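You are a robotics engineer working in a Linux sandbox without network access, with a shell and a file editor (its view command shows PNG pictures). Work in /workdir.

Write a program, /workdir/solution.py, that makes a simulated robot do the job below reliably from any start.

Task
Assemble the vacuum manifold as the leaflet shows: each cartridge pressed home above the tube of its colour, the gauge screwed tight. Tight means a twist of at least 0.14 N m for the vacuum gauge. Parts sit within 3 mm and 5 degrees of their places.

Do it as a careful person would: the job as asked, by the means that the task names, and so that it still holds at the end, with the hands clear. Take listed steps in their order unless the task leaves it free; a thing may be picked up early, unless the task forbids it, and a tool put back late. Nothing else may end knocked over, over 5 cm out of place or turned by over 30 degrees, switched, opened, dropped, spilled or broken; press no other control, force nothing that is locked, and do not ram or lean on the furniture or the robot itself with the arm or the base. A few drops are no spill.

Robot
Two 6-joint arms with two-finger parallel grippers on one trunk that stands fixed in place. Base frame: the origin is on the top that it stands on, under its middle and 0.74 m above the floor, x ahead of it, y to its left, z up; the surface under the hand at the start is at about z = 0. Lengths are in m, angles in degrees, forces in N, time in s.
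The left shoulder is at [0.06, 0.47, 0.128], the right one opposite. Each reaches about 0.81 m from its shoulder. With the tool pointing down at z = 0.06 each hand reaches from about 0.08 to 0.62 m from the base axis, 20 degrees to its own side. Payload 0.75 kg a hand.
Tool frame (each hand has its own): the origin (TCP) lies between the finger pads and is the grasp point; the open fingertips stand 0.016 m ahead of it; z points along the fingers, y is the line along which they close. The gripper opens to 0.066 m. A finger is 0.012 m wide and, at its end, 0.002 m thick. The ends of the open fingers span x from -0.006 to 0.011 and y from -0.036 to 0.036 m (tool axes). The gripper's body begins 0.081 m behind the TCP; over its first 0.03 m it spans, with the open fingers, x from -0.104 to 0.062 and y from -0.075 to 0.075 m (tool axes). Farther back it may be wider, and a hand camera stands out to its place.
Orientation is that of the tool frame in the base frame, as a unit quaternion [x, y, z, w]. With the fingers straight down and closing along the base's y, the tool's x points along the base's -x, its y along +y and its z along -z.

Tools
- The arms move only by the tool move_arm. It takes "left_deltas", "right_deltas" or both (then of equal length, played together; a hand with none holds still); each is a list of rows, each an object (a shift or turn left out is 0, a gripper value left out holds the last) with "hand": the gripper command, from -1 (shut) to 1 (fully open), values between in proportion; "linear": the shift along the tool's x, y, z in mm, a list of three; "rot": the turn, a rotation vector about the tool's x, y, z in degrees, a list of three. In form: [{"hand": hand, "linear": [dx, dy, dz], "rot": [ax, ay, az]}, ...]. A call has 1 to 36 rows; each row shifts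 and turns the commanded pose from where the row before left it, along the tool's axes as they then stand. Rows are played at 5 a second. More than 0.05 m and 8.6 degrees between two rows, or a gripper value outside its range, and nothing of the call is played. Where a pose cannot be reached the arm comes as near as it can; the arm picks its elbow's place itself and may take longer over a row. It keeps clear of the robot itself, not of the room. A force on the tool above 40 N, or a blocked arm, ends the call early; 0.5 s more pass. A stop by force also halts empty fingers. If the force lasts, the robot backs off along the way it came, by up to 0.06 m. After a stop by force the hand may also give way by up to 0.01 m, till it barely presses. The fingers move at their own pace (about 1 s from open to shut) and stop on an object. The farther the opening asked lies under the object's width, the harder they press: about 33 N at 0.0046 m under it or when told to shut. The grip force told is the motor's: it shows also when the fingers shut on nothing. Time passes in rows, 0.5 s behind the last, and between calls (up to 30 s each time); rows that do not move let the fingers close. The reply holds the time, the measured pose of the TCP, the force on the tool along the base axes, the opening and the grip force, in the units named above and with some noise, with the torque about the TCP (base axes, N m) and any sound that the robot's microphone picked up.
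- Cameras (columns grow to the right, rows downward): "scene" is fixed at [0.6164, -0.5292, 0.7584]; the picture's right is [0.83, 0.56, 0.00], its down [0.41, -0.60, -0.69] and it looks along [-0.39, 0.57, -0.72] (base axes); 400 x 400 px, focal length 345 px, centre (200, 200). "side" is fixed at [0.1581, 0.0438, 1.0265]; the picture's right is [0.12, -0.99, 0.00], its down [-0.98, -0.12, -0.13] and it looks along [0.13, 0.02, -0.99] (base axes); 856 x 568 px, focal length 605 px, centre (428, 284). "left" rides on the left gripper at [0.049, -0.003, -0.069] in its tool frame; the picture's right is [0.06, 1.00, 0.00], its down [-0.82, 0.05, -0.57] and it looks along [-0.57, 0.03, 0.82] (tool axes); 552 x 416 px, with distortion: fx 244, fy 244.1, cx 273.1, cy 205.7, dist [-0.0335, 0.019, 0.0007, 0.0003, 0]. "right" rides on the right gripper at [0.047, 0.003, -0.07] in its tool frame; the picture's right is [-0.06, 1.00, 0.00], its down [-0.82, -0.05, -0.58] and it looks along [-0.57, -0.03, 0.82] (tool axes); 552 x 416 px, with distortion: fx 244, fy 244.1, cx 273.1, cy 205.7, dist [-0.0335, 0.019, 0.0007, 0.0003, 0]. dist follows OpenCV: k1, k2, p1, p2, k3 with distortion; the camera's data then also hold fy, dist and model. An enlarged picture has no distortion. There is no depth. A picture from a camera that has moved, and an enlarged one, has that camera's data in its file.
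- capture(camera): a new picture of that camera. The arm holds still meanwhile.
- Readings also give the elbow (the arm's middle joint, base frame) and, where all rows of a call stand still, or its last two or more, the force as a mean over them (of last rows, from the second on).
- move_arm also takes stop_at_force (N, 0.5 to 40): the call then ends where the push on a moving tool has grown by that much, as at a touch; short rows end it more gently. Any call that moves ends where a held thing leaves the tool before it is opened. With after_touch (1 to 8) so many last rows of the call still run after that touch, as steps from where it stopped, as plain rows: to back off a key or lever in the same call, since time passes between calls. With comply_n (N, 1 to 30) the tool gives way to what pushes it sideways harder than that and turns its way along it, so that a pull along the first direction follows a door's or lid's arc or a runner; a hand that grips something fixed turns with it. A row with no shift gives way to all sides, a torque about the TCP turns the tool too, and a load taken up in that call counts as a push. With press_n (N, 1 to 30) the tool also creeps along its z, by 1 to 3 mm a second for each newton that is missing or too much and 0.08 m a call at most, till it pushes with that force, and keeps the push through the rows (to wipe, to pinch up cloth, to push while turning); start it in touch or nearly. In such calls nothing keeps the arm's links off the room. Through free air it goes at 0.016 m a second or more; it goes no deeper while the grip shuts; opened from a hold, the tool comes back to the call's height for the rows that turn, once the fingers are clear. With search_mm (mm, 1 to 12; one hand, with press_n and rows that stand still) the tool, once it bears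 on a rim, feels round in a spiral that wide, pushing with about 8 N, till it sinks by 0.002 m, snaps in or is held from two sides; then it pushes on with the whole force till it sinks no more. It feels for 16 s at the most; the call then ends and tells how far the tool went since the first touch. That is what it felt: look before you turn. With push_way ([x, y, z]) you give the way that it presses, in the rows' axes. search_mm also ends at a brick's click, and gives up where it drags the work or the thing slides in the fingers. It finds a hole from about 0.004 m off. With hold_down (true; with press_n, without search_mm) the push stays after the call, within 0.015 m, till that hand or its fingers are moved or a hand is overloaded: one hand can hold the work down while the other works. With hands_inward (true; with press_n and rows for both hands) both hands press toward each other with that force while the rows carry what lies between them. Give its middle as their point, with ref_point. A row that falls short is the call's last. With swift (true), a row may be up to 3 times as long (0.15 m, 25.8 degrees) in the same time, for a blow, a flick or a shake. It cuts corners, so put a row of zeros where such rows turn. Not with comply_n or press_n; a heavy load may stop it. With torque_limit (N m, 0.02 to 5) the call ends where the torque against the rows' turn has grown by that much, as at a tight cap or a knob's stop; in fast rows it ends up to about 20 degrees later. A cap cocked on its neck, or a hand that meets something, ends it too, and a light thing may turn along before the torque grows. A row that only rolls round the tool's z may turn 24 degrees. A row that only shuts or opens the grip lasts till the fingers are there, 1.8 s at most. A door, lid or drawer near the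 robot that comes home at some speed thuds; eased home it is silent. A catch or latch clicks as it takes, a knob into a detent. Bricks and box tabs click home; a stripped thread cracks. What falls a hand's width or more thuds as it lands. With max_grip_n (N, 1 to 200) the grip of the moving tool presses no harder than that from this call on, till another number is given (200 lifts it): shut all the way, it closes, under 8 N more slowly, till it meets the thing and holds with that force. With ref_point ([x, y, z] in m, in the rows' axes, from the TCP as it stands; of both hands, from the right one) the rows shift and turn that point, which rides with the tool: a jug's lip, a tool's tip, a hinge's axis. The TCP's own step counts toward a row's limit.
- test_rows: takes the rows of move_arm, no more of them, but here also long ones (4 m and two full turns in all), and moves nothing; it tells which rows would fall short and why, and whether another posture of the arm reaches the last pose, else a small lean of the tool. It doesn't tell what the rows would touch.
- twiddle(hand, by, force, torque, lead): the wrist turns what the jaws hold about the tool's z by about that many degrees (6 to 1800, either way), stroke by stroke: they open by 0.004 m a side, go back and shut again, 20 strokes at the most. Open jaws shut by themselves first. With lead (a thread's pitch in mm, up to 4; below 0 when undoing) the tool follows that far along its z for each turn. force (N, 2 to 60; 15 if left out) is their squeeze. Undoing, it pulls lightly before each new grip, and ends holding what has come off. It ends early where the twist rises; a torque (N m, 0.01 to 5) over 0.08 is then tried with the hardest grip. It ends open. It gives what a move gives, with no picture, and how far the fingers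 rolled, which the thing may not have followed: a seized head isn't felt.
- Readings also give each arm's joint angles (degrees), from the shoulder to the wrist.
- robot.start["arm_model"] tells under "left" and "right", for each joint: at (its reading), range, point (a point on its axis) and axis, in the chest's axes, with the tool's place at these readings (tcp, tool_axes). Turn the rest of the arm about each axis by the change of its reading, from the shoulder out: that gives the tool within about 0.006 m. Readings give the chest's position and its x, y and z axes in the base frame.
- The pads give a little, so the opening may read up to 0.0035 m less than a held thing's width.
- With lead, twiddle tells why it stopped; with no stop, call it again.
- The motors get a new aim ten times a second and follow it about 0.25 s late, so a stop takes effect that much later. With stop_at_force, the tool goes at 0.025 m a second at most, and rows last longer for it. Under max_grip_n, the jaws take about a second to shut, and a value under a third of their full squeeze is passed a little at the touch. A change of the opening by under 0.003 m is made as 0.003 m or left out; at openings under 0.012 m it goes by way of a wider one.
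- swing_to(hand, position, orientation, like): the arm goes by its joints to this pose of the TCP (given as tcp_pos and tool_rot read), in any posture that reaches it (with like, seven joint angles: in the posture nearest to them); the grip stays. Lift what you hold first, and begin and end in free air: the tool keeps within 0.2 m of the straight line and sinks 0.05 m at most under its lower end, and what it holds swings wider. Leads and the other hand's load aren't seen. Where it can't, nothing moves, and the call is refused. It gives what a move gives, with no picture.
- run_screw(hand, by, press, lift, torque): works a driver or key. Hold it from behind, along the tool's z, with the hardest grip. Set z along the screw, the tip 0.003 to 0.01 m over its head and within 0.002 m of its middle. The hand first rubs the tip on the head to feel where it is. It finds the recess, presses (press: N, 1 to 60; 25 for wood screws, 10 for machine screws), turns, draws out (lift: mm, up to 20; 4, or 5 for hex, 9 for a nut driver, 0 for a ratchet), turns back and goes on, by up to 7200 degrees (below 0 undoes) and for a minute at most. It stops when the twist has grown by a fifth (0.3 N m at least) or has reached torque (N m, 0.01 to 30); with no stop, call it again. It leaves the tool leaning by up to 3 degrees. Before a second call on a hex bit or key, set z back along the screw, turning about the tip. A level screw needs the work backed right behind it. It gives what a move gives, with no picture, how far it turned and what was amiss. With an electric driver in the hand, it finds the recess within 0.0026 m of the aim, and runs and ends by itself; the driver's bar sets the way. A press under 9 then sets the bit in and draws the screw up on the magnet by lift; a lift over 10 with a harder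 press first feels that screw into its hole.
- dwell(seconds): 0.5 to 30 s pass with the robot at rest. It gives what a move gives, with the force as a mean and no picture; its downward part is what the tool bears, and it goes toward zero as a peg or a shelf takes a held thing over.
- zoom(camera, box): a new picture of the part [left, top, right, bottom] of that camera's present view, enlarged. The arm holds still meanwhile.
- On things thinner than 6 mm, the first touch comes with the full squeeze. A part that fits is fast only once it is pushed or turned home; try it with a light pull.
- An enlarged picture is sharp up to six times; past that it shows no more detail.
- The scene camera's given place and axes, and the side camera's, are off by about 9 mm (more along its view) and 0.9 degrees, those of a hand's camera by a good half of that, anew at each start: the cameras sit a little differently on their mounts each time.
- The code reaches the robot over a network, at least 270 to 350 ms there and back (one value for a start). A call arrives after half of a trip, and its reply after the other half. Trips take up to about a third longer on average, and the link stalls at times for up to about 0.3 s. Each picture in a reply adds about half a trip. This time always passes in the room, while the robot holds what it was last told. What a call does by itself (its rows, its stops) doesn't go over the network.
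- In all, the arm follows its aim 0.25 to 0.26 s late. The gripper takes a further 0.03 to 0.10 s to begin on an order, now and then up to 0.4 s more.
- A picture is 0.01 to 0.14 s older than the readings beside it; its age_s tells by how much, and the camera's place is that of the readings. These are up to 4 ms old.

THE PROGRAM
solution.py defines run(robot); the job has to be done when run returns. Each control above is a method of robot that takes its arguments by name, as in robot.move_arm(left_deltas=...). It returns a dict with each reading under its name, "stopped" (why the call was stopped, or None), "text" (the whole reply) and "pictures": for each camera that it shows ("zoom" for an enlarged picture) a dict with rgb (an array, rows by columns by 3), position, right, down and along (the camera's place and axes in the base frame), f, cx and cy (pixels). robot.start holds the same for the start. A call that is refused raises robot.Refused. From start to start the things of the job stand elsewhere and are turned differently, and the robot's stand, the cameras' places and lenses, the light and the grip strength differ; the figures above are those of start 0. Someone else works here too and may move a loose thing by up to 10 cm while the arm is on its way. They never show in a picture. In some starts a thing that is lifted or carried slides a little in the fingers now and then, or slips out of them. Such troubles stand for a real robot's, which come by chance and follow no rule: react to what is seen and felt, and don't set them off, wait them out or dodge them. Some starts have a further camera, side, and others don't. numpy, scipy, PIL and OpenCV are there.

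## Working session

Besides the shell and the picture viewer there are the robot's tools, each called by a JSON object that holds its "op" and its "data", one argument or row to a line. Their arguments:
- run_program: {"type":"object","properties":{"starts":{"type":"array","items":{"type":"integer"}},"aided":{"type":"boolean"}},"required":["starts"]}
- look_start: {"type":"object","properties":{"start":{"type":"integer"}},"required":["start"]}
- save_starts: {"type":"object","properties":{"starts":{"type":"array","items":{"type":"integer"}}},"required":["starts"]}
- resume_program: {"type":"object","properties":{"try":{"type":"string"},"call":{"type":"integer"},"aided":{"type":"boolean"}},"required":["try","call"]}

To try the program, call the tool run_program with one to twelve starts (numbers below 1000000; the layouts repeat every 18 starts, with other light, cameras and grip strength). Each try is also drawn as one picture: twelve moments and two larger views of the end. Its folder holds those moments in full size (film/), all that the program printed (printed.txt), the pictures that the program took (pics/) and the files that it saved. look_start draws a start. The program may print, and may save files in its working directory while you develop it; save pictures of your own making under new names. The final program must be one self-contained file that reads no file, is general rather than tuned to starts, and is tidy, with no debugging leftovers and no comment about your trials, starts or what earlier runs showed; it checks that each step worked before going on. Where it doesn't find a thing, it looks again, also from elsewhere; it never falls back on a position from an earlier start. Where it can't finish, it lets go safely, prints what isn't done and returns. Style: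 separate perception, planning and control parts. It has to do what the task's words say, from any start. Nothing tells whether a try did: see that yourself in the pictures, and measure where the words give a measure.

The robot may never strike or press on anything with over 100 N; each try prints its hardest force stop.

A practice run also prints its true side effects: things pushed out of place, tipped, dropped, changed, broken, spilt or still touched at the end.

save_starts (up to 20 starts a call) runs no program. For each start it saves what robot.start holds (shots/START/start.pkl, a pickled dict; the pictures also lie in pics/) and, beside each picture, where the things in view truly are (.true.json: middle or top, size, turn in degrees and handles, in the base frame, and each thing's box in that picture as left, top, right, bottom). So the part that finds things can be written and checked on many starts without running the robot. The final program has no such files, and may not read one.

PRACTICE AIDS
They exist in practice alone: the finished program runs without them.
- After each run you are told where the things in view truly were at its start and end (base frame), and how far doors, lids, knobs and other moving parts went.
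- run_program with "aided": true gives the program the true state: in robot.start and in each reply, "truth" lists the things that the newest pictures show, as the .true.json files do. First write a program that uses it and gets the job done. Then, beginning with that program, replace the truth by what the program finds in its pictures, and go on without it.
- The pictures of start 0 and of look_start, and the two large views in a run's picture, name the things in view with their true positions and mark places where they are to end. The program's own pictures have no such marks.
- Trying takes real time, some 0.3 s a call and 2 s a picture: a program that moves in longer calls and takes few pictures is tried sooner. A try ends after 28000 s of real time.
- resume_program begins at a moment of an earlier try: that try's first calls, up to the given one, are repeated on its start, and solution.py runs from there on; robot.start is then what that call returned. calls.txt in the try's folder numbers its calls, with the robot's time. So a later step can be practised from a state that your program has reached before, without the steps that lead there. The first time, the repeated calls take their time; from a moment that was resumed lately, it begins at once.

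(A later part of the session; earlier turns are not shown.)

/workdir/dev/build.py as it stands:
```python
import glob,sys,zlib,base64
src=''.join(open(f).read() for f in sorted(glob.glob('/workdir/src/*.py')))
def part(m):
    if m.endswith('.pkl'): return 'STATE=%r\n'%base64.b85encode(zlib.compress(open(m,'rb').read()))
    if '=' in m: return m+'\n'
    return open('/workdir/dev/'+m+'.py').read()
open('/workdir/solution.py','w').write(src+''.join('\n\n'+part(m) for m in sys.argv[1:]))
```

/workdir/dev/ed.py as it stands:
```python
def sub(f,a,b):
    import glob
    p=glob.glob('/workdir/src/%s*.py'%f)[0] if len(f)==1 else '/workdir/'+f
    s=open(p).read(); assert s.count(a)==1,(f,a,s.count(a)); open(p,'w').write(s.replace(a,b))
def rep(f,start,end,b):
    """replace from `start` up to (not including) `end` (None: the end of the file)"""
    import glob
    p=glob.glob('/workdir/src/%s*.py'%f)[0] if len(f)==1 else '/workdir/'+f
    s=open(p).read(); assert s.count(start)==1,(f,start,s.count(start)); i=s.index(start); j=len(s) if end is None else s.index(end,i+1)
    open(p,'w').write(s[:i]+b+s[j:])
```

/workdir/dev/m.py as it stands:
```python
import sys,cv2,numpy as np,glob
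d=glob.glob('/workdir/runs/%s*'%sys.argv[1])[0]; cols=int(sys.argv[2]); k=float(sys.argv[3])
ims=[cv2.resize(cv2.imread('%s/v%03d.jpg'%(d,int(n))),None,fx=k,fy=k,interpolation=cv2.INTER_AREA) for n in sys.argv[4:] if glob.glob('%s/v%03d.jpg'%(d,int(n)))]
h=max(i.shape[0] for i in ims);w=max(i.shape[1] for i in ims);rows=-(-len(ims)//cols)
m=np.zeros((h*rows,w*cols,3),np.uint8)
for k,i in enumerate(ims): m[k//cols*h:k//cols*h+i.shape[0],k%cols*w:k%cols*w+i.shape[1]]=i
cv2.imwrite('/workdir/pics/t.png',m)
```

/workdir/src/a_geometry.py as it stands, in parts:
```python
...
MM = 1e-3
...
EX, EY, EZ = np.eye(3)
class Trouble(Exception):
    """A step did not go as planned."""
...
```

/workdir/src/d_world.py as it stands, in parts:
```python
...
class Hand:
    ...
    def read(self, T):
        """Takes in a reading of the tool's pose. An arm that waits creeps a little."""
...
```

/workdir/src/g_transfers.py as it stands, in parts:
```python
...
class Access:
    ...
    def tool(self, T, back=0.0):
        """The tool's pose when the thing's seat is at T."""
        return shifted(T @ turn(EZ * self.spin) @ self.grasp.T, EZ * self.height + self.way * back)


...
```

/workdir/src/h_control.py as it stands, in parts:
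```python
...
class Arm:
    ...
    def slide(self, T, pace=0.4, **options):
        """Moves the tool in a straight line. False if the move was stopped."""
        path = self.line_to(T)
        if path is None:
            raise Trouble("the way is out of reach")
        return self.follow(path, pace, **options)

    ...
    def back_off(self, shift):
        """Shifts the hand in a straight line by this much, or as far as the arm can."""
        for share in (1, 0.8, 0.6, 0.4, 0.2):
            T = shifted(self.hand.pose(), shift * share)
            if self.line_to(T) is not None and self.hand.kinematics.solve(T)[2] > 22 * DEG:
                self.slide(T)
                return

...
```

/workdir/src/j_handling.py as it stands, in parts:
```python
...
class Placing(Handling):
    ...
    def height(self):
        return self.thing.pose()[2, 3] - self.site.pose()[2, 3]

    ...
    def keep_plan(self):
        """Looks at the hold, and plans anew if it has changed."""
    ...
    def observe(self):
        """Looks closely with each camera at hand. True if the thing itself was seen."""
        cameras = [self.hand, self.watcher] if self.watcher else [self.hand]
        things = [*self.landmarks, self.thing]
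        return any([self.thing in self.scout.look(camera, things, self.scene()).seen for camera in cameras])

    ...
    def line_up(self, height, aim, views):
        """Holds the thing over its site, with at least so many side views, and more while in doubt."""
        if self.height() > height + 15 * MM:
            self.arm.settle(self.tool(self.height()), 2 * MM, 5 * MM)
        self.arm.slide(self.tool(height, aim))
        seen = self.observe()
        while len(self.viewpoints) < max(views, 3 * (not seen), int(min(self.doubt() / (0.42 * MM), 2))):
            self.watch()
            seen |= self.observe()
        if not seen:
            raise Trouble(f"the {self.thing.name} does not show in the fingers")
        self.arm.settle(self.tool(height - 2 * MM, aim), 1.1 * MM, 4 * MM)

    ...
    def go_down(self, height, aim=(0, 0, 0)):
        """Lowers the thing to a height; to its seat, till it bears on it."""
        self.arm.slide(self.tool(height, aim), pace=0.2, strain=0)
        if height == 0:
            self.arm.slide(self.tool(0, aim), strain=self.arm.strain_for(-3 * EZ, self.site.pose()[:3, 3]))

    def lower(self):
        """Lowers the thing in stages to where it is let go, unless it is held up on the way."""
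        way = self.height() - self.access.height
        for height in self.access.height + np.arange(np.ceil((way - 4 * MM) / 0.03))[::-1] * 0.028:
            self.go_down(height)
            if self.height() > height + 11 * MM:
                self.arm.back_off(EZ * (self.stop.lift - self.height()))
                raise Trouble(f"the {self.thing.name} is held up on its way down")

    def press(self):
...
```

```bash
cd /workdir; python3 - <<'E'
import pickle
L=pickle.load(open('runs/048_start119/log.pkl','rb'))
for n in (83,84,128,172,173):
    name,kw,r=L['log'][n-1]; print(n,name,len(kw.get('left_deltas',[])),r['left_tcp_pos'],r['left_joint angles'],r['left_elbow'],r['right_tcp_pos'],r['right_elbow']); 
print(L['log'][83][2]['text'][:900])
print([j['range'] for j in L['start']['arm_model']['left']['joints']] if 'joints' in L['start']['arm_model']['left'] else L['start']['arm_model']['left'])
E
awk '$1>=173 && $1<=180' runs/048_start119/notes.txt | cut -c1-120; python3 dev/m.py 048_start119 2 0.5 79 82 170 177 2>&1 | tail -1; ls runs/048_start119 | grep "^v" | tr '\n' ' ' | cut -c1-400
```

```text
83 move_arm 8 [0.3082, -0.0843, 0.1504] [71.7, 40.2, 0.0, 47.8, -18.9, 72.7, -126.6] [0.135, 0.2428, 0.3191] [0.2085, -0.2372, 0.2379] [-0.0741, -0.5951, 0.373]
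84 move_arm 8 [0.3081, -0.0843, 0.1361] [71.8, 39.3, 0.0, 52.6, -19.8, 68.3, -124.4] [0.1341, 0.2461, 0.323] [0.2084, -0.2373, 0.2377] [-0.0741, -0.5951, 0.373]
128 move_arm 8 [0.3056, -0.0827, 0.1407] [72.0, 37.8, 0.0, 54.4, -19.9, 67.2, -124.1] [0.1311, 0.2501, 0.3291] [0.1862, -0.3111, 0.3033] [-0.1571, -0.4588, 0.3431]
172 move_arm 8 [0.3121, -0.0854, 0.1314] [71.6, 39.7, 0.0, 52.9, -20.3, 67.2, 55.4] [0.135, 0.2451, 0.321] [0.2156, -0.2249, 0.2869] [-0.0209, -0.564, 0.4079]
173 move_arm 8 [0.3126, -0.085, 0.1052] [71.6, 40.1, 0.0, 57.2, -21.2, 62.7, 57.8] [0.135, 0.2427, 0.319] [0.2156, -0.2249, 0.2868] [-0.0209, -0.564, 0.4079]
time_s: 168.8
left_tcp_pos: [0.3081, -0.0843, 0.1361]
left_tool_rot: [0.956, -0.171, 0.226, 0.078]
left_contact_force: [0.1, -2.0, 2.5]
left_mean force: [0.12, -1.79, 2.95]
left_ft_torque: [0.22, -0.04, 0.1]
left_finger_gap: 0.0071
left_grip_force: 33.3
left_joint angles: [71.8, 39.3, 0.0, 52.6, -19.8, 68.3, -124.4]
left_elbow: [0.1341, 0.2461, 0.323]
right_tcp_pos: [0.2084, -0.2373, 0.2377]
right_tool_rot: [0.56, 0.681, 0.451, -0.137]
right_contact_force: [2.1, 1.0, 2.0]
right_mean force: [1.89, 1.17, 1.32]
right_ft_torque: [-0.11, 0.05, 0.09]
right_finger_gap: 0.066
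right_grip_force: 0.0
right_joint angles: [43.0, -47.9, 0.0, 142.6, 35.1, 36.9, 102.8]
right_elbow: [-0.0741, -0.5951, 0.373]
left joints allow a turn about the tool's z of: [50.0, -300.0]
chest position: [0.0001, 0.0, 0.1278]
chest axes: [[1.0, 0.0, 0.0], [0.0, 1.0, 0.0], [0.0, 0.0, 1.0]]
{'at': [0.14, -3.44, 0.0, 86.75, -0.04, 97.6, 0.12], 'range': [[-175.0, 175.0], [-104.0, 70.0], [0.0, 0.0], [2.0, 178.0], [-175.0, 175.0], [-105.0, 126.0], [-175.0, 175.0]], 'point': [[0.06, 0.47, -0.048], [0.06, 0.47, 0.0], [0.06, 0.47, 0.0], [0.1014, 0.4699, 0.3031], [0.3001, 0.4694, 0.3264], [0.3994, 0.4692, 0.338], [0.3977, 0.4693, 0.2333]], 'axis': [[0.0, 0.0, -1.0], [0.0024, 1.0, 0.0], [0.0, 0.0, 0.0], [0.0024, 1.0, 0.0], [-0.9932, 0.0023, -0.1166], [0.0023, 1.0, 0.0008], [0.0157, -0.0008, 0.9999]], 'slides': [False, False, False, False, False, False, False], 'tcp': [0.3963, 0.4694, 0.1383], 'tool_axes': [[-0.9999, -0.0006, 0.0149], [-0.0006, 1.0, 0.0008], [-0.0149, 0.0008, -0.9999]]}
173   slide 33: off [-0.1 -0.7  6.5] 0.7° F [-0.7 -2.4  3.1]
174   slide 0: off [-0.2  0.1 -2.4] 0.1° F [ 2.1 -8.8  1.2]
175   grip 12 -> 12.2 0.1
176   slide 60: off [0.2 0.9 5.4] 0.5° F [  3.8 -12.3  -1.6]
177   l see tank q0.77 n58 moved [ 0.1 -1.1  0.4] [-0.2 -0.2 -0.2]
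177   l see rack q0.85 n121 moved [-1.3  0.8 -1. ] [ 0.2 -0.3  0.1]
178   r see tank q0.64 n103 moved [ 0.8 -0.1  0.1] [ 0.1 -0.  -0. ]
178   r see rack q0.84 n230 moved [-0.1 -0.5 -0.6] [ 0.3 -0.  -0. ]
178   foot [-1.   0.8 -1.7] tilt [-0.1 -0.2] doubt 0.48 
178 PLACED rack [-1.   0.8 -1.7] tilt [-0.1 -0.2] 
178 STATE rack
178 TAKE right red tube t=341 lean 0 open 38 cost 0.0
v005.jpg v008.jpg v011.jpg v014.jpg v017.jpg v023.jpg v026.jpg v029.jpg v032.jpg v035.jpg v041.jpg v043.jpg v047.jpg v050.jpg v051.jpg v058.jpg v061.jpg v063.jpg v068.jpg v072.jpg v073.jpg v076.jpg v078.jpg v079.jpg v081.jpg v082.jpg v091.jpg v095.jpg v102.jpg v105.jpg v107.jpg v112.jpg v116.jpg v117.jpg v120.jpg v122.jpg v123.jpg v125.jpg v126.jpg v135.jpg v139.jpg v146.jpg v149.jpg v151.jpg v156
```

```bash
cd /workdir; cat src/h_control.py
```

```text
# =============================================================================
# Control: moving a soft arm with friction in its joints to where it is meant to be
# =============================================================================

class Arm:
    """Each joint's command leads the joint by its friction and, in contact, by a strain. Where the
    arm comes to rest also scatters, so only a part of each miss is put down to the command."""

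    STIFFNESS = np.array([43, 215, 190, 10, 37, 10])

    def __init__(self, robot, world, hand):
        self.robot, self.world, self.hand = robot, world, hand
        self.rested_at = hand.posture.reading
        self.lead, self.strain, self.scatter = np.zeros((3, 6))
        self.reply, self.heard = None, ""

    def call(self, **arguments):
        """Moves the arm, takes in the readings, and notices a lost load. False if the move ended early."""
        try:
            self.reply = reply = self.robot.move_arm(**arguments)
        except self.robot.Refused as refusal:
            raise Trouble(f"a move was refused ({refusal})")
        self.heard += str(reply.get("heard", ""))
        for hand in self.world.hands:
            hand.read(tool_pose(reply, hand.name))
            hand.gap = reply[hand.name + "_finger_gap"]
        loads = filter(None, map(self.world.held_by, self.world.hands))
        lost = next((load for load in loads if load.parent.gap < load.width - 5 * MM), None)
        stopped = reply["stopped"] or "hand out of reach" in reply["text"]
        if stopped or lost:
            self.rested_at = self.hand.posture.reading
            self.lead, self.strain, self.scatter = -self.friction(self.rested_at)[0], np.zeros(6), np.zeros(6)
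        if lost:
            lost.lose()
            raise Trouble(f"the {lost.name} slipped out of the fingers")
        return not stopped

    def rows(self, rows, **limits):
        return all(self.call(**{self.hand.name + "_deltas": rows[first:first + 36]}, **limits)
                   for first in range(0, len(rows), 36))

    def can_follow(self, path):
        """Asks the robot whether it would keep clear of itself along a path."""
        picks = np.linspace(0, len(path) - 1, 30).round().astype(int)
        poses = [self.hand.kinematics.forward(self.hand.reading_for(q)) for q in path[picks]]
        rows = [row_between(A, B) for A, B in zip(poses, poses[1:])]
        try:
            return "would fall short" not in self.robot.test_rows(**{self.hand.name + "_deltas": rows})["text"]
        except self.robot.Refused:
            return False

    def friction(self, q):
        """The middle and half the width of the band in which each joint's command can lie without moving it."""
        load = self.hand.kinematics.gravity(q)[1]
        return (np.array([0, -0.12 * load, 0, 0, 0, 0]) * DEG,
                np.array([0.12, 0.1 + 0.08 * abs(load), 0.3, 0.13, 0.2, 0.12]) * DEG)

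    def strain_for(self, force, point):
        """The strain with which the hand exerts this force at a point, and no torque about it."""
        wrench = np.r_[force, np.cross(point - self.hand.pose()[:3, 3], force)]
        return self.hand.kinematics.jacobian(self.hand.joints()).T @ wrench / self.STIFFNESS

    def follow(self, path, pace=1.0, gap=None, strain=None, **limits):
        """Plays a path of joint angles from where the arm is. A move into contact names the strain
        to end with; any other move lets the strain go. False if the move was stopped."""
        kinematics, here = self.hand.kinematics, self.rested_at
        readings = np.array([self.hand.posture.reading] + [self.hand.reading_for(q) for q in self.timed(path, pace)])
        strains = np.linspace(self.strain, np.zeros(6) if strain is None else strain, len(readings))
        commands = [kinematics.forward(here + self.friction(here)[0] + self.lead + self.strain - self.scatter)]
        self.lead = self.lead + here - readings[0]
        for before, q, self.strain in zip(readings, readings[1:], strains[1:]):
            middle, width = self.friction(q)
            self.lead = np.clip(self.lead + 8 * (q - before), -width, width)
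            commands.append(kinematics.forward(q + middle + self.lead + self.strain))
        rows = [row for A, B in zip(commands, commands[1:]) for row in rows_between(A, B)] + [{}, {}]
        if gap is not None:
            rows[0]["hand"] = grip_value(gap)
        self.rested_at, self.scatter = readings[-1], np.zeros(6)
        if not self.rows(rows, **limits):
            return False
        self.rested_at = self.hand.posture.reading
        if strain is None:
            self.scatter = 0.4 * (self.rested_at - readings[-1])
        else:
            self.strain = self.strain + readings[-1] - self.rested_at
        return True

    def timed(self, path, pace):
        """One posture for each row, easing in and out."""
        poses = [self.hand.kinematics.forward(q) for q in path]
        lengths = [max(*(np.array(apart(A, B)) / (0.042, 7.5 * DEG)), np.abs(a - b).max() / (9 * DEG), 1e-6)
                   for A, B, a, b in zip(poses, poses[1:], path, path[1:])]
        way = np.r_[0, np.cumsum(lengths)]
        count = int(way[-1] / pace) + 3
        speeds = np.minimum(np.minimum(np.arange(count), np.arange(count)[::-1]) + 1, 3)
        marks = way[-1] * np.cumsum(speeds) / speeds.sum()
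        return np.column_stack([np.interp(marks, way, joint) for joint in np.transpose(path)])

    def line_to(self, T):
        unwobble = inverse(self.hand.wobble())
        return straight(self.hand, self.hand.pose() @ unwobble, T @ unwobble)

    def slide(self, T, pace=0.4, **options):
        """Moves the tool in a straight line. False if the move was stopped."""
        path = self.line_to(T)
        if path is None:
            raise Trouble("the way is out of reach")
        return self.follow(path, pace, **options)

    def settle(self, T, tolerance, slack):
        """Corrects the tool's place until it is within the tolerance sideways and within the slack in height."""
        for _ in range(3):
            miss, angle = self.hand.pose()[:3, 3] - T[:3, 3], apart(self.hand.pose(), T)[1]
            if np.linalg.norm(miss[:2]) < tolerance and abs(miss[2]) < slack and angle < 1 * DEG:
                return
            self.slide(T)

    def back_off(self, shift):
        """Shifts the hand in a straight line by this much, or as far as the arm can."""
        for share in (1, 0.8, 0.6, 0.4, 0.2):
            T = shifted(self.hand.pose(), shift * share)
            if self.line_to(T) is not None and self.hand.kinematics.solve(T)[2] > 22 * DEG:
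                self.slide(T)
                return

    def grip(self, gap, **limits):
        self.rows([{"hand": grip_value(gap)}], **limits)


class Body:
    """Both arms, of which one at a time travels through free air."""

    def __init__(self, robot, world):
        self.world, self.arms = world, {hand: Arm(robot, world, hand) for hand in world.hands}
        self.keep_out = []

    def park(self, hand):
        if np.abs(hand.joints() - parked(hand)).max() > 5 * DEG:
            self.move(hand, parked(hand))

    def travel(self, hand, goal, gap=None):
        """Takes one arm to a posture, with the other arm out of the way."""
        self.park(self.world.other(hand))
        self.move(hand, goal, gap)

    def obstacles(self, hand):
        load = self.world.held_by(self.world.other(hand))
        return joined([self.world.solids(), *self.keep_out, *([load.solids()] if load else ())])

    def route(self, room, goal, gap):
        paths = itertools.islice(room.routes(room.hand.joints(), goal, gap), 6)
        return next(filter(self.arms[room.hand].can_follow, paths), None)

    def move(self, hand, goal, gap=None):
        if goal is None:
            raise Trouble(f"the {hand.name} arm does not reach")
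        load, widest = self.world.held_by(hand), max(hand.gap, gap or 0)
        room = Room(self.world, hand, self.obstacles(hand), load and load.shape.placed(load.placement.local()),
                    beside=[self.world.other(hand).joints()])
        path = self.route(room, goal, widest)
        if path is None:
            self.arms[hand].back_off(0.06 * EZ)
            path = self.route(room, goal, widest)
        if path is None:
            raise Trouble(f"there is no free way for the {hand.name} arm")
        hand.wobbles = ()
        if not self.arms[hand].follow(path, pace=0.7 if load else 1.0, gap=gap):
            raise Trouble(f"the {hand.name} arm was stopped on its way")


def grip_value(gap):
    return float(np.clip(2 * gap / FULL_GAP - 1, -1, 1))


def row_between(A, B):
    twist = twist_of(inverse(A) @ B)
    return {"linear": (twist[:3] / MM).tolist(), "rot": (twist[3:] / DEG).tolist()}


def rows_between(A, B):
    count = int(max(np.array(apart(A, B)) / (0.048, 8.3 * DEG))) + 1
    poses = [between(A, B, share) for share in np.linspace(0, 1, count + 1)]
    return [row_between(a, b) for a, b in zip(poses, poses[1:])]
```

```bash
cd /workdir; awk '$1>=35 && $1<=165' runs/048_start130/notes.txt | grep -v " see tank\| see stand\| see leaflet\|slide\| see lid\|cartridge" | cut -c1-125 | head -80
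```

```text
 35 STATE survey
 35 TAKE left rack t=66 lean 0 open 52 cost 0.0
 41   l see rack q0.76 n262 moved [-0.3 -0.7 -1.1] [-0.   0.  -0.2]
 43   l see rack q0.67 n261 moved [ 0.1  0.1 -0.3] [-0.   0.1 -0. ]
 45   grip 0 -> 29.3 33.0
 46    STOPPED: stopped in row 7 (left hand): the held thing left the tool; the commanded pose is now the measured one
 46 TROUBLE the rack slipped out of the fingers
 46 FIND rack t=103
 50   discover rack True [264.6 396.6  -0.1] [ 0.   0.  34.2]
 50 VERIFY rack t=108
 53   l see rack q0.88 n233 moved [-0.7 -1.1 -2.1] [-0.4  0.3  0.1]
 53   choose rack 0 slid [ 0.   0.1 -0. ] [-0.  0.  0.] 
 53 TAKE left rack t=115 lean 0 open 52 cost 0.0
 56   l see rack q0.79 n264 moved [ 0.1 -0.5 -0.7] [ 0.   0.  -0.1]
 58   l see rack q0.64 n261 moved [-0.2  0.1 -0.2] [ 0.  0. -0.]
 60   grip 0 -> 29.3 33.1
 62   choose rack 0 slid [-0.1 -0.4 -0.2] [-0.4  0.1 -0.2] 
 62 PUT rack on tank t=129 h 0 open 44 cost 0.0
 65   choose rack 0 slid [ 0.1 -0.2  0.1] [-0.1 -0.  -0. ] 
 68   l MISS rack q0.29 n143
 68   foot [ 0.8  0.2 99.1] tilt [-0.1 -0.3] doubt 0.63 
 68   WATCH
 71   r MISS rack q0.84 n122
 72   l MISS rack q0.29 n144
 73   r MISS rack q0.84 n208
 73   foot [  1.2  -0.4 100.1] tilt [-0.1 -0.1] doubt 0.64 
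 73   WATCH
 76   r MISS rack q0.31 n108
 77   l MISS rack q0.29 n144
 78   r MISS rack q0.77 n175
 78   foot [  1.4  -0.8 101.2] tilt [-0.2 -0. ] doubt 0.65 
 78   WATCH
 82   r MISS rack q0.73 n113
 83   l MISS rack q0.29 n143
 84   r MISS rack q0.85 n187
 84   foot [  1.4  -1.  101.8] tilt [-0.2  0.1] doubt 0.66 
 84 TROUBLE the rack does not show in the fingers
 84 PUT rack on None t=169 h 0 open 44 cost 0.1
 89   choose rack 0 slid [ 0.2 -0.3 -4.9] [-0.1 -0.1  0.2] 
 98   grip 44 -> 44.2 0.0
100   l see rack q0.72 n274 moved [-1.7  0.5 -0.7] [-0.6 -0.9  0.2]
100 PLACED rack [-0.8  0.1 -0.2] tilt [-0.9  0.6] 
100 TAKE left rack t=203 lean 0 open 52 cost 0.1
103   l see rack q0.79 n264 moved [-0.6  0.1 -0.4] [ 0.   0.1 -0.1]
105   l see rack q0.64 n266 moved [ 0.1 -0.3 -0.2] [ 0.1  0.1 -0.2]
107   grip 0 -> 29.3 32.9
109   choose rack 0 slid [-0.3 -1.  -0.1] [-1.   0.2 -0.1] 
109 PUT rack on tank t=216 h 0 open 44 cost 0.1
112   choose rack 0 slid [ 0.4 -6.4  1.3] [-7.9 -0.2  0.1] 
113 TROUBLE the rack has shifted in the fingers
113 PUT rack on None t=225 h 0 open 44 cost 0.1
116   choose rack False  
117   choose rack False  
123   grip 44 -> 44.2 0.1
125   l see rack q0.87 n199 moved [ 5.  -1.7 -1.7] [-0.3 -0.2 -0.2]
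125 PLACED rack [ 4.9 -1.8 -0.4] tilt [-0.2  0.2] 
125 TAKE left rack t=246 lean 0 open 52 cost 0.0
128   l see rack q0.85 n255 moved [ 0.1  0.5 -1.1] [0.1 0.3 0.1]
130   l see rack q0.75 n259 moved [ 0.  -0.2 -0. ] [-0.   0.1 -0.1]
132   grip 0 -> 29.3 33.2
134   choose rack 0 slid [-0.3  0.3 -0. ] [ 0.4  0.1 -0.1] 
134 PUT rack on tank t=263 h 0 open 44 cost 0.1
137   choose rack 0 slid [-0.2 -0.2 -0.2] [-0.3  0.  -0. ] 
140   l see rack q0.81 n139 moved [-0.  0. -0.] [-0. -0. -0.]
140   foot [ 0.3  0.3 98. ] tilt [-0.4 -0. ] doubt 0.58 
140   WATCH
143   r see rack q0.86 n132 moved [-0.4 -1.  -0.2] [ 0.4 -0.1  0. ]
144   l see rack q0.81 n138 moved [ 0.  0. -0.] [-0. -0. -0.]
145   r see rack q0.82 n217 moved [ 0.  -0.5  0. ] [0.2 0.  0. ]
145   foot [ 0.1  0.1 96.8] tilt [-0.4 -0.5] doubt 0.40 
147   l see rack q0.82 n139 moved [ 0.  -0.  -0.1] [-0.3  0.1  0. ]
148   r see rack q0.77 n220 moved [-0.1 -0.3  0.4] [ 0.2 -0.1  0. ]
148   foot [-0.5 -0.7 77.9] tilt [0.2 0. ] doubt 0.41 
148   IN 77.9 + 0.3
154   grip 44 -> 44.2 0.1
156   l see rack q0.71 n304 moved [-0.   0.7 -1.3] [0.2 0.3 0.1]
157   r see rack q0.88 n231 moved [-0.1 -0.1 -0.1] [ 0.2 -0.2  0. ]
157   foot [-0.2  0.9 -1.3] tilt [ 0.2 -0.1] doubt 0.38 
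157 PLACED rack [-0.2  0.9 -1.3] tilt [ 0.2 -0.1] 
157 STATE rack
```

```bash
cd /workdir; cp -r src src_bak_048; cat > /tmp/e.py <<'E'
exec(open('/workdir/dev/ed.py').read())
sub('j','''            self.go_down(height)
            if self.height() > height + 11 * MM:
                self.arm.back_off(EZ * (self.stop.lift - self.height()))
                raise Trouble(f"the {self.thing.name} is held up on its way down")
''','''            if not (self.sinks_to(height) or self.sinks_to(height)):
                self.arm.back_off(EZ * (self.stop.lift - self.height()))
                raise Trouble(f"the {self.thing.name} is held up on its way down")

    def sinks_to(self, height):
        self.go_down(height)
        return self.height() < height + 11 * MM
''')
sub('j','''        """Lowers the thing in stages to where it is let go, unless it is held up on the way."""''',
'''        """Lowers the thing in stages to where it is let go, unless it is held up on the way. One miss
        may come from the joints' friction, so each stage is tried twice."""''')
sub('j','''        seen = self.observe()
        while len(self.viewpoints) < max''','''        seen = self.observe()
        if not seen:
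            self.keep_plan()
            self.arm.slide(self.tool(height, aim))
            seen = self.observe()
        while len(self.viewpoints) < max''')
E
python3 /tmp/e.py; cat src/f_planning.py src/g_transfers.py
```

```text
# =============================================================================
# Planning, part 1: postures, clearance and routes
# =============================================================================

AROUND_POLE = rod(0, 0, 45, (250, 1000), ANY) + box((-400, 0), 22, (0, 1000), ANY)


def shortfall(value, good, poor):
    """A cost that is 0 while a value is good and 1 where it has become poor."""
    return max(0.0, (good - value) / (good - poor)) ** 2


def posture_for(hand, T):
    """The joint angles for a tool pose and how awkward they are; (None, inf) if out of reach."""
    q = hand.kinematics.solve(T)
    if q is None:
        return None, np.inf
    reading = q - hand.errors.value[:6]
    room, elbow, wrist = hand.kinematics.room(reading) / DEG, reading[2] / DEG, reading[4] / DEG
    if room < 3 or elbow < 26 or wrist < 12:
        return None, np.inf
    return q, (shortfall(room, 18, 5) + shortfall(elbow, 50, 30) + shortfall(wrist, 32, 15)
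               + 0.4 * (q[3] / (90 * DEG)) ** 2 + 0.15 * (q[5] / np.pi) ** 2)


def parked(hand):
    side = np.sign(hand.kinematics.shoulder[1])
    return hand.kinematics.solve(tool_down(hand.kinematics.shoulder + (0.22, 0.07 * side, 0.16), np.pi))


def sphere_gap(a, b):
    return (cdist(a[:, :3], b[:, :3]) - a[:, 3:] - b[:, 3]).min()


class Room:
    """The space that one arm has: among obstacles, with what it carries, and beside the other arm
    in any of the given postures (parked, if none are given)."""

    def __init__(self, world, hand, obstacles, load=None, beside=()):
        self.hand, self.obstacles = hand, obstacles[obstacles.halves[:, 2] > 0.1 * MM] + AROUND_POLE
        self.load = np.zeros((0, 4)) if load is None else spheres(load.surface(), 0)
        other = world.other(hand)
        balls = np.vstack([other.spheres(q) for q in beside or [parked(other)]])
        self.other = np.vstack([balls[balls[:, 3] > 0], balls[balls[:, 3] == 0][::7]])
        self.bounds = np.column_stack([self.obstacles.frames[:, :3, 3], np.linalg.norm(self.obstacles.halves, axis=1)])

    def clearance(self, q, gap):
        T, _, joints = self.hand.kinematics.chain(q)
        links = arm_spheres(joints)
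        body = placed_spheres(T, np.vstack([self.load, hand_spheres(round(gap, 3))]))
        large = np.vstack([links[4:], body[body[:, 3] > 0]])
        least = min(sphere_gap(np.vstack([large, body[::6]]), self.other) - 0.01,
                    sphere_gap(body, links[:1]) - 0.016, sphere_gap(body[::3], links[1:6]),
                    sphere_gap(body[-3:], links[7:11]) + 0.04)
        for balls in (large, body[body[:, 3] == 0]):
            near = (cdist(self.bounds[:, :3], balls[:, :3]) - balls[:, 3]).min(1) - self.bounds[:, 3] < 0.04
            if near.any():
                least = min(least, (self.obstacles[near].distances(balls[:, :3]) - balls[:, 3]).min())
        return min(least, 0.04)

    def routes(self, start, goal, gap):
        """Smooth paths of joint angles that keep well clear of everything."""
        ends = [min(self.clearance(q, gap) - 1.5 * MM, 0.02) for q in (start, goal)]
        paths = (bezier([start, *bend, goal], 48) for bend in self.bends(start, goal, gap))
        return (path for path in paths if self.is_free(path, gap, ends))

    def bends(self, start, goal, gap):
        """Control points for a route: plain arcs first, then random ones that lead away from what is near."""
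        rng, raised = np.random.default_rng(0), np.array([0, -1, -0.3, 0, 0.6, 0]) * DEG
        for height, shares in itertools.product((0, 8, 16, 28, 45), ((0.3, 0.7), (0, 1), (0, 0, 1, 1))):
            yield [start + (goal - start) * share + raised * height for share in shares]
        away = [unit([self.clearance(q + nudge, gap) - self.clearance(q, gap) for nudge in np.eye(6) * DEG])
                for q in (start, goal)]
        for size in np.linspace(0.3, 1.2, 600):
            yield [start + (goal - start) * share + size * (
                raised * rng.uniform(0, 50) + (away[share > 0.5] * rng.uniform(0, 40) + rng.normal(0, noise, 6)) * DEG)
                for share, noise in ((0, 4), (0.3, 22), (0.7, 22), (1, 4))]

    def is_free(self, path, gap, ends):
        readings = path - self.hand.errors.value[:6]
        slack = np.column_stack([list(map(self.hand.kinematics.room, readings)), readings[:, [2, 4]]])
        if (slack < np.minimum(np.array([2.5, 20, 8]) * DEG, slack[[0, -1]].min(0) - 0.1 * DEG)).any():
            return False
        travel = np.r_[0, np.cumsum(np.linalg.norm(np.diff(path, axis=0) * [0.5, 0.5, 0.4, 0.15, 0.2, 0.08], axis=1))]
        needed = np.minimum(0.02, np.minimum(ends[0] + 0.1 * travel, ends[1] + 0.1 * (travel[-1] - travel)))
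        order = sorted(range(1, len(path) - 1), key=lambda i: -(i & -i))
        return all(self.clearance(path[i], gap) >= needed[i] for i in order)


def hidden_share(eye, points, solids, balls):
    """The share of the points that solids or spheres hide from an eye."""
    rays, centres = points - eye, balls[:, :3] - eye
    shares = np.clip(centres @ rays.T / (rays * rays).sum(1), 0, 1)
    grazed = np.linalg.norm(centres[:, None] - shares[..., None] * rays, axis=2) < balls[:, 3:]
    return (grazed.any(0) | (solids[solids.colours != GLASS].cast(eye, points)[0] < 0.97)).mean()


def bezier(points, count):
    shares = np.linspace(0, 1, count)[:, None, None]
    points = np.array(points)[None]
    while points.shape[1] > 1:
        points = points[:, :-1] * (1 - shares) + points[:, 1:] * shares
    return points[:, 0]


def straight(hand, A, B):
    """The joint angles along a straight line of the tool, or None if part of it is out of reach."""
    count = int(max(np.array(apart(A, B)) / (0.006, 2 * DEG))) + 2
    path = [hand.kinematics.solve(between(A, B, share)) for share in np.linspace(0, 1, count)]
    if any(q is None for q in path) or np.abs(np.diff(path, axis=0)).max() > 25 * DEG:
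        return None


def looking_at(hand, spot, distance, bearing, slant, roll=0.0):
    """The tool pose from which the clear part of the picture shows a spot. The line of sight runs
    towards the bearing and slants from straight down; roll turns the hand about that line."""
    T = turn(EZ * bearing) @ turn(-EY * slant) @ turn(EZ * roll) @ tool_down((0, 0, 0), np.pi, -12 * DEG)
    sight = rotation(EZ * bearing) @ rotation(-EY * slant) @ -EZ
    return shifted(T, spot - distance * sight - T[:3, :3] @ hand.mount.T[:3, 3])


# =============================================================================
# Planning, part 2: which hand takes a thing, how it holds it, and where it looks from
# =============================================================================

STANDOFF, HOVER, PLAY = 60 * MM, 12 * MM, 1.6 * MM


class Grasp:
    """The tool's pose in a thing's frame, the width between the pads, and how much this hold is disliked."""

    def __init__(self, T, width, cost=0.0):
        self.T, self.width, self.cost = T, width, cost


def grasps(spot, width, back, yaws, leans, cost=0.0, best_lean=0):
    """Grasps that have a spot between the pads, `back` behind the fingertips (mm and degrees)."""
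    return [Grasp(tool_down(np.array(spot) * MM, yaw * DEG, lean * DEG) @ pose((-PAD_X, 0, back * MM - TIP_Z)),
                  width * MM, cost + ((lean - best_lean) / 50) ** 2) for yaw in yaws for lean in leans]


def awkward_grasps(width, heights):
    """Shallow grasps across a slim thing, for where it lies close to something."""
    return [grasp for z in heights for side in (1, -1) for grasp in grasps(
        (0, 0, z), width, 3.2, [0], side * np.arange(45, 136, 22.5), cost=1, best_lean=side * 90)]


def underside_grasps(xs, z, width):
    return [grasp for x in xs for grasp in grasps((x, 0, z), width, 4.5, (0, 180), range(130, 231, 20), 1, 180)]


def side_grasps(xs, y, z, width):
    """Grasps across the height of a thing that lies on either of its sides."""
    return [Grasp(turn(EX * side * 90 * DEG) @ grasp.T, grasp.width, grasp.cost) for side in (1, -1) for x in xs
            for grasp in grasps((x, side * z, y), width, 4, (0, 180), range(-40, 41, 20), cost=3 + abs(x) / 30)]


RACK_GRASPS = (grasps((37, 0, 76), 30, 7, (90, 270), range(-120, 121, 10))
               + grasps((33, 0, 76), 8, 7, (0, 180), range(-40, 41, 10), cost=0.3)
               + side_grasps([-50, 0, 50], 16, 23.5, 45) + underside_grasps([0], 1.5, 43))
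LID_GRASPS = (grasps((4, 0, 15), 58, 4.5, (0, 180), range(-40, 41, 10))
              + grasps((0, 0, 27), 14, 5, range(0, 360, 45), range(-60, 61, 20), cost=3)
              + underside_grasps([-36, 40], 11, 58))
TUBE_GRASPS = (grasps((0, 0, 68), 16, 7, [0], range(-20, 21, 10))
               + grasps((0, 0, 70), 16, 4.5, [0], range(-60, 61, 10), cost=0.2)
               + awkward_grasps(16, (20, 40, 60)))
GAUGE_GRASPS = (grasps((0, 0, 29), 42, 8, [0], range(-70, 71, 10))
                + grasps((0, 0, 28), 42, 5, [0], range(130, 231, 10), cost=1, best_lean=180))
SCREWING_GRASPS = [Grasp(tool_down(29 * MM * EZ, 0, lean * DEG) @ pose((0, 0, 7 * MM - TIP_Z)), 42 * MM, abs(lean) / 15)
                   for lean in (0, 15, -15, 30, -30, 45, -45)]
CARTRIDGE_GRASPS = awkward_grasps(15.5, (20, 40, 60)) + [
    grasp for lean, z in ((30, 36), (40, 43), (50, 47), (60, 50), (75, 50), (90, 45), (90, 30), (100, 40), (105, 40),
                          (110, 40), (120, 40), (135, 40))
    for side in (1, -1) for grasp in grasps((0, 0, z), 15.5, 4.5, [0], [side * lean], best_lean=side * 65)]


class Site:
    """A place for a thing: its pose on a parent (None is the table), how far it slides in from the
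    mouth, how far above its seat it may be let go, and whether it has to be pressed home."""

    def __init__(self, parent, local, depth=0.0, fall=0.0, snaps=False):
        self.parent, self.local, self.depth, self.fall, self.snaps = parent, local, depth, fall, snaps

    def pose(self):
        return (self.parent.pose() if self.parent else np.eye(4)) @ self.local

    def offset(self, thing):
        """How far a thing is from here: sideways, upwards, and in angle."""
        T = inverse(self.pose()) @ thing.pose()
        angle = angle_between(T[:3, 2], EZ) if thing.is_round else np.linalg.norm(rotation_vector(T[:3, :3]))
        return np.linalg.norm(T[:2, 3]), T[2, 3], angle

    def holds(self, thing):
        if not thing.known() or thing.parent is not self.parent:
            return False
        aside, above, angle = self.offset(thing)
        return aside < 3.5 * MM and abs(above) + thing.slope() / 2 < max(3 * MM, self.depth / 9) and angle < 4.5 * DEG


class Access:
    """How a hand gets at a thing at a site: the thing's spin there, how high above its seat it is
    held, the fingers' opening, and the way along which the open hand comes or goes."""

    def __init__(self, hand, grasp, spin, height, opening, way, cost):
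        self.hand, self.grasp, self.spin, self.height = hand, grasp, spin, height
        self.opening, self.way, self.cost = opening, way, cost

    def tool(self, T, back=0.0):
        """The tool's pose when the thing's seat is at T."""
        return shifted(T @ turn(EZ * self.spin) @ self.grasp.T, EZ * self.height + self.way * back)


class Stop:
    """A site at which a thing is taken up or put down, with the best access for each hand and grasp."""

    def __init__(self, world, thing, site, taking):
        self.thing, self.site, self.T = thing, site, site.pose()
        margins = [(22, 0), (14, 0.1), (8, 0.4), (5, 1.5)] if taking else [(14, 0), (8, 0.05), (4, 0.2)]
        self.margins = np.array(margins) * (MM, 1)
        self.rolls = (0, 12, -12, 24, -24, 36, -36, 46, -46) if taking else (0,)
        self.heights = np.arange(0, (0 if taking else site.fall) + MM, 3 * MM)
        others = TABLE_TOP.placed(pose(-3 * MM * EZ)) + world.solids(thing)[1:]
        self.rooms = {hand: Room(world, hand, others) for hand in world.hands}
        self.lift = HOVER + lift_from(site)
        self.postures, self.access = functools.cache(self.postures), functools.cache(self.access)

    def spins(self, grasp):
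        """How a round thing may be taken to be turned, each with a cost: if it lies, the fingers close about level."""
        up, closing = self.T[2, :3], grasp.T[:3, 1]
        if not self.thing.is_round:
            return [(0.0, 0.0)]
        if up[2] > 0.7:
            return [(spin * DEG, 0.0) for spin in range(0, 360, 10)]
        level = np.arctan2(up[1], up[0]) - np.arctan2(closing[1], closing[0])
        return [(level + (side + roll) * DEG, abs(roll) / 15) for side in (90, -90) for roll in self.rolls]

    def postures(self, hand, grasp):
        """The spins at which the tool can be at the seat and above it, the least awkward first."""
        found = []
        for spin, cost in self.spins(grasp):
            T = self.T @ turn(EZ * spin) @ grasp.T
            low, low_cost = posture_for(hand, T) if T[2, 2] < 0.1 else (None, np.inf)
            if low is not None:
                high, high_cost = posture_for(hand, shifted(T, EZ * self.lift))
                if high is not None and np.abs(high - low).max() < 60 * DEG:
                    failures = sum(np.less(apart(T, failed), (0.03, 25 * DEG)).all()
                                   for failed in self.thing.failed_grips)
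                    found.append((cost + 0.7 * low_cost + 0.3 * high_cost + 0.6 * failures ** 2, spin))
        return sorted(found)

    def access(self, hand, grasp):
        """The cheapest access, or None."""
        best = None
        for cost, spin in self.postures(hand, grasp):
            T = self.T @ turn(EZ * spin) @ grasp.T
            ways = [-T[:3, 2]] if -T[2, 2] > 0.99 else [-T[:3, 2], unit(EZ - T[:3, 2]), EZ]
            for height, (margin, dislike) in itertools.product(self.heights, self.margins):
                least = cost + dislike + 0.3 * (height > 0) + height / 0.012
                opening = min(grasp.width + margin, FULL_GAP)
                if least >= (best.cost if best else np.inf) or self.crowding(hand, T, [EZ * height], opening) > 9:
                    continue
                lifting = self.lifting(hand, T, height, grasp.width)
                for way in ways if lifting < 9 else ():
                    shifts = EZ * height + np.outer([0, 0.12, 0.3, 0.6, 1], way) * STANDOFF
                    total = least + max(lifting, self.crowding(hand, T, shifts, opening))
                    if total < (best.cost if best else np.inf) and self.slips_off(T, shifts - EZ * height, opening):
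                        best = Access(hand, grasp, spin, height, opening, way, total)
        return best

    def lifting(self, hand, T, height, gap):
        """A cost for the way up. A route down between the parts on the lid also wants room overhead."""
        cost = self.crowding(hand, T, np.outer(np.linspace(height, self.lift, 4), EZ), gap)
        overhead = self.crowding(hand, T, [EZ * (self.lift + STANDOFF)], gap) if self.site.snaps else 0
        return max(cost, min(overhead, 1))

    def crowding(self, hand, T, shifts, gap):
        """A cost for how near the arm comes to other things when the tool is shifted so."""
        least = np.inf
        for shift in shifts:
            q = posture_for(hand, shifted(T, shift))[0]
            least = min(least, -1 if q is None else self.rooms[hand].clearance(q, gap))
            if least < 1.2 * MM:
                return np.inf
        return 2 * shortfall(least, 7 * MM, 1.2 * MM)

    def slips_off(self, T, shifts, gap):
        """Whether the open hand passes the thing itself."""
        balls = placed_spheres(T, hand_spheres(round(gap, 3)))
        own = self.thing.shape.placed(self.T)
        return all((own.distances(balls[:, :3] + shift) - balls[:, 3]).min() > 1.5 * MM for shift in shifts)


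def lift_from(site):
    """How far a thing has to rise from a site to be above all that it stands in."""
    parent, top = site.parent, 0.0
    while parent:
        top, parent = max(top, parent.solids().corners()[:, 2].max()), parent.parent
    return top - site.pose()[2, 3] if site.parent else 0.02


def best_transfer(hands, source, target):
    """The cheapest (cost, access to take, access to put) for one hand, or None."""
    bounds = []
    for hand, grasp in itertools.product(hands, source.thing.grasps):
        first = source.postures(hand, grasp)
        second = first and target.postures(hand, grasp)
        if second:
            bounds.append((grasp.cost + first[0][0] + second[0][0], hand, grasp))
    best = None
    for bound, hand, grasp in sorted(bounds, key=lambda entry: entry[0]):
        if best and bound >= best[0]:
            break
        take = source.access(hand, grasp)
        put = take and target.access(hand, grasp)
        if put and (not best or grasp.cost + take.cost + put.cost < best[0]):
            best = grasp.cost + take.cost + put.cost, take, put
    return best


def free_sites(world, thing, rng):
    """Sites on the table with room around the thing, at random."""
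    feet = [rod(*hand.kinematics.shoulder[:2] / MM, 125, (0, 100), DARK) for hand in world.hands]
    others, surface = joined([world.solids(thing)[1:], *feet]), thing.shape.surface()
    for rest in thing.rests[:1] * 300 + thing.rests * 400:
        place = flat_pose(rng.uniform(0.08, 0.52), rng.uniform(-0.42, 0.42), rng.uniform(0, 2 * np.pi))
        T = place @ shifted(rest, -apply(rest, thing.middle) * (1, 1, 0))
        if others.distances(apply(T, surface)).min() > 0.03:
            yield Site(None, T)


class Meeting:
    """Where one hand passes a thing to the other: the giver's posture, and each hand's access."""

    def __init__(self, T, take, put):
        self.giving, self.taking = (
            Access(access.hand, access.grasp, 0, 0, access.opening, -(T @ access.grasp.T)[:3, 2], 0)
            for access in (take, put))
        postures = [posture_for(access.hand, access.tool(T, back))
                    for access in (self.giving, self.taking) for back in (0, STANDOFF)]
        self.postures, self.cost = [q for q, _ in postures], np.mean([cost for _, cost in postures])

    def is_clear(self, world, thing):
        giver, taker, obstacles = self.giving.hand, self.taking.hand, world.solids(thing)
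        given, left, taken, waiting = self.postures
        load = thing.shape.placed(inverse(self.giving.grasp.T))
        return (Room(world, giver, obstacles, load).clearance(given, FULL_GAP) > 0.03
                and Room(world, taker, obstacles, beside=[given]).clearance(taken, FULL_GAP) > 6 * MM
                and Room(world, taker, obstacles, beside=[given]).clearance(waiting, FULL_GAP) > 0.025
                and Room(world, giver, obstacles, beside=[taken]).clearance(left, FULL_GAP) > 0.025)


def plan_hand_over(world, source, target, rng):
    """The (cost, access to take, meeting) for turning a thing over between the hands, or None.
    They meet with its top somewhat upwards, where that is well lit."""
    thing, best = source.thing, None
    takes, puts = ([access for access in itertools.starmap(stop.access, itertools.product(world.hands, thing.grasps))
                    if access] for stop in (source, target))
    pairs = [(take, put) for take in takes for put in puts if take.hand is not put.hand]
    for _ in range(12000 if pairs else 0):
        take, put = pairs[rng.integers(len(pairs))]
        cost = take.cost + take.grasp.cost + put.cost + put.grasp.cost
        T = flat_pose(rng.uniform(0.2, 0.45), rng.uniform(-0.15, 0.15), rng.uniform(0, 7), rng.uniform(0.24, 0.36))
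        T = T @ turn(EY * rng.uniform(35, 65) * DEG) @ turn(EZ * rng.uniform(0, 7))
        if not best or cost < best[0]:
            meeting = Meeting(T, take, put)
            if cost + meeting.cost < (best[0] if best else np.inf) and meeting.is_clear(world, thing):
                best = cost + meeting.cost, take, meeting
    return best


def plan_relay(world, source, target, relays):
    """The (cost, access to take, relay) for putting a thing down on the way and taking it anew, or None."""
    def plans():
        for relay in relays:
            first = best_transfer(world.hands, source, Stop(world, source.thing, relay, taking=False))
            second = first and best_transfer(world.hands, Stop(world, source.thing, relay, taking=True), target)
            if second:
                yield 1.5 + 0.5 * first[0] + second[0], first[1], relay

    return min(itertools.islice(plans(), 12), key=lambda plan: plan[0], default=None)


def plan_transfer(world, thing, site, relays, rng):
    """The cost, the access with which to take a thing, and where to bring it: to its own site, or, where no
    hand can well do both, to a relay or to the other hand. None if there is no way."""
    source = Stop(world, thing, Site(thing.parent, thing.placement.local()), taking=True)
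    target = Stop(world, thing, site, taking=False)
    direct = best_transfer(world.hands, source, target)
    plans = [(direct[0], direct[1], site)] if direct else []
    can_take = any(itertools.starmap(source.access, itertools.product(world.hands, thing.grasps)))
    if can_take and thing.parent is None and (not direct or direct[0] > 3.5):
        upright = 1 if thing.is_round else thing.pose()[2, 2]
        plans.append(upright > -0.5 and plan_relay(world, source, target, relays)
                     or upright < 0.5 and plan_hand_over(world, source, target, rng))
    return min(filter(None, plans), key=lambda plan: plan[0], default=None)


def viewpoint(room, solids, hidden_by, distances, slant, earlier, rng):
    """A (cost, posture) from which a hand's camera sees these solids well, at about this slant,
    and not from where they were looked at earlier."""
    hand, corners = room.hand, solids.corners()
    spot = (corners.min(0) + corners.max(0)) / 2
    probes = spot + (corners[rng.permutation(len(corners))[:32]] - spot) * 0.8
    best = np.inf, None
    for _ in range(700):
        off, distance = rng.uniform(-25, 20) * DEG, rng.uniform(*distances)
        T = looking_at(hand, spot, distance, rng.uniform(-np.pi, np.pi), slant + off, rng.uniform(-np.pi, np.pi))
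        q, cost = posture_for(hand, T)
        eye = apply(T, hand.mount.T[:3, 3])
        cost += (off / (30 * DEG)) ** 2 + distance / distances[1]
        cost += sum(shortfall(np.linalg.norm(np.cross(unit(eye - spot), unit(other - spot))), 0.8, 0.3)
                    for other in earlier)
        if cost < best[0]:
            framed = hand.lens.shows(hand.lens.project(apply(inverse(T @ hand.mount.T), corners))).mean()
            cost += 4 * (1 - framed) + 0.15 * np.abs(q - hand.joints()).max()
        if cost < best[0]:
            cost += 5 * hidden_share(eye, probes, hidden_by, room.other)
        if cost < best[0] and room.clearance(q, FULL_GAP) > 0.025:
            best = cost, q
    return best


def next_aim(misses):
    """Where to aim a thing at its site, given its poses there when it did not go in. The likeliest
    place for the mouth is near, not where it has been tried, and away from an end that stayed up."""
    grid = np.mgrid[-5:5.1:0.5, -5:5.1:0.5].reshape(2, -1).T * MM
    chance = 1 / (1 + (grid ** 2).sum(1) / (2 * MM) ** 2) ** 2
    for T in misses:
        chance *= 1 - 0.7 * (np.linalg.norm(grid - T[:2, 3], axis=1) < PLAY)
        if np.linalg.norm(T[:2, 2]) > np.sin(2.5 * DEG):
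            chance *= 1 - 0.8 * ((grid - T[:2, 3]) @ T[:2, 2] < 0)
    return np.r_[grid[np.argmax((cdist(grid, grid) < PLAY) @ chance)], 0]


class Stroke:
    """A turn of the hand about an upright round thing, clockwise from a first spin."""

    def __init__(self, access, angle):
        self.access, self.angle = access, angle

    def path(self, angle, sink=0.0):
        """The joint angles for turning on from where the hand is."""
        hand, grasp = self.access.hand, self.access.grasp.T
        axis = hand.kinematics.forward(hand.joints()) @ inverse(grasp)
        path = [hand.kinematics.solve(axis @ flat_pose(0, 0, -angle * share, -sink * share) @ grasp)
                for share in np.linspace(0, 1, int(abs(angle) / (5 * DEG)) + 2)]
        return None if any(q is None for q in path) else np.array(path)


def plan_stroke(world, thing):
    """The best stroke with which any hand can screw an upright thing in, or None."""
    T, best, pitch = thing.pose(), (np.inf, None), 10 * DEG
    for hand, grasp in itertools.product(world.hands, SCREWING_GRASPS):
        room, opening, run = Room(world, hand, world.solids(thing)), grasp.width + 14 * MM, []
        for spin in np.arange(54, 0, -1) * pitch if grasp.cost < best[0] else ():
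            tool = T @ turn(EZ * spin) @ grasp.T
            q, cost = posture_for(hand, tool)
            if q is None or room.clearance(q, opening) < 4 * MM:
                run = []
                continue
            if run and np.abs(q - run[-1][0]).max() > 3 * pitch:
                run = []
            run = run[-18:] + [(q, cost, spin, tool)]
            for first, (_, _, start, tool) in enumerate(run[:-4]):
                total = grasp.cost + np.mean([entry[1] for entry in run[first:]]) + 1.5 * np.pi / (start - spin)
                if total < best[0] and posture_for(hand, tool @ pose(-EZ * STANDOFF))[0] is not None:
                    best = total, Stroke(Access(hand, grasp, start, 0, opening, -tool[:3, 2], total), start - spin)
    return best[1]
```

```bash
cd /workdir; python3 dev/lint.py; python3 dev/build.py; wc solution.py; head -40 solution.py; grep -n "open(\|pickle\|imwrite\|time\.\|print(" solution.py; awk 'length>120' solution.py | wc -l
```

```text
once: ['__add__']
attrs never read: []
unused in extend {'parent'}
unused in approach {'blind'}
  2569  15273 128661 solution.py
"""Assembles the vacuum manifold: rack, tubes, lid, gauge and cartridges.

Perception fits the things' known shapes to the hand cameras' pictures, and with them the arms' errors.
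Planning picks hand, grasp, route and viewpoint. Control moves the soft arms. Each step is looked at
afterwards and done again if it has not worked.
"""

import contextlib
import functools
import itertools
import operator

import cv2
import numpy as np
from scipy.linalg import cho_factor, cho_solve, eigvalsh
from scipy.spatial.distance import cdist
from scipy.spatial.transform import Rotation

MM = 1e-3
DEG = np.pi / 180
EX, EY, EZ = np.eye(3)


class Trouble(Exception):
    """A step did not go as planned."""


# =============================================================================
# Geometry: rigid poses are 4 x 4 matrices, lengths are in m, angles in radians
# =============================================================================

def unit(v):
    v = np.asarray(v, float)
    return v / np.maximum(np.linalg.norm(v, axis=-1, keepdims=True), 1e-12)


def wrap(angle):
    return (angle + np.pi) % (2 * np.pi) - np.pi


2564:        print("The manifold is assembled.")
2567:        print(f"Stopped: {reason}. Not done: {left or 'the last check'}.")
0
```

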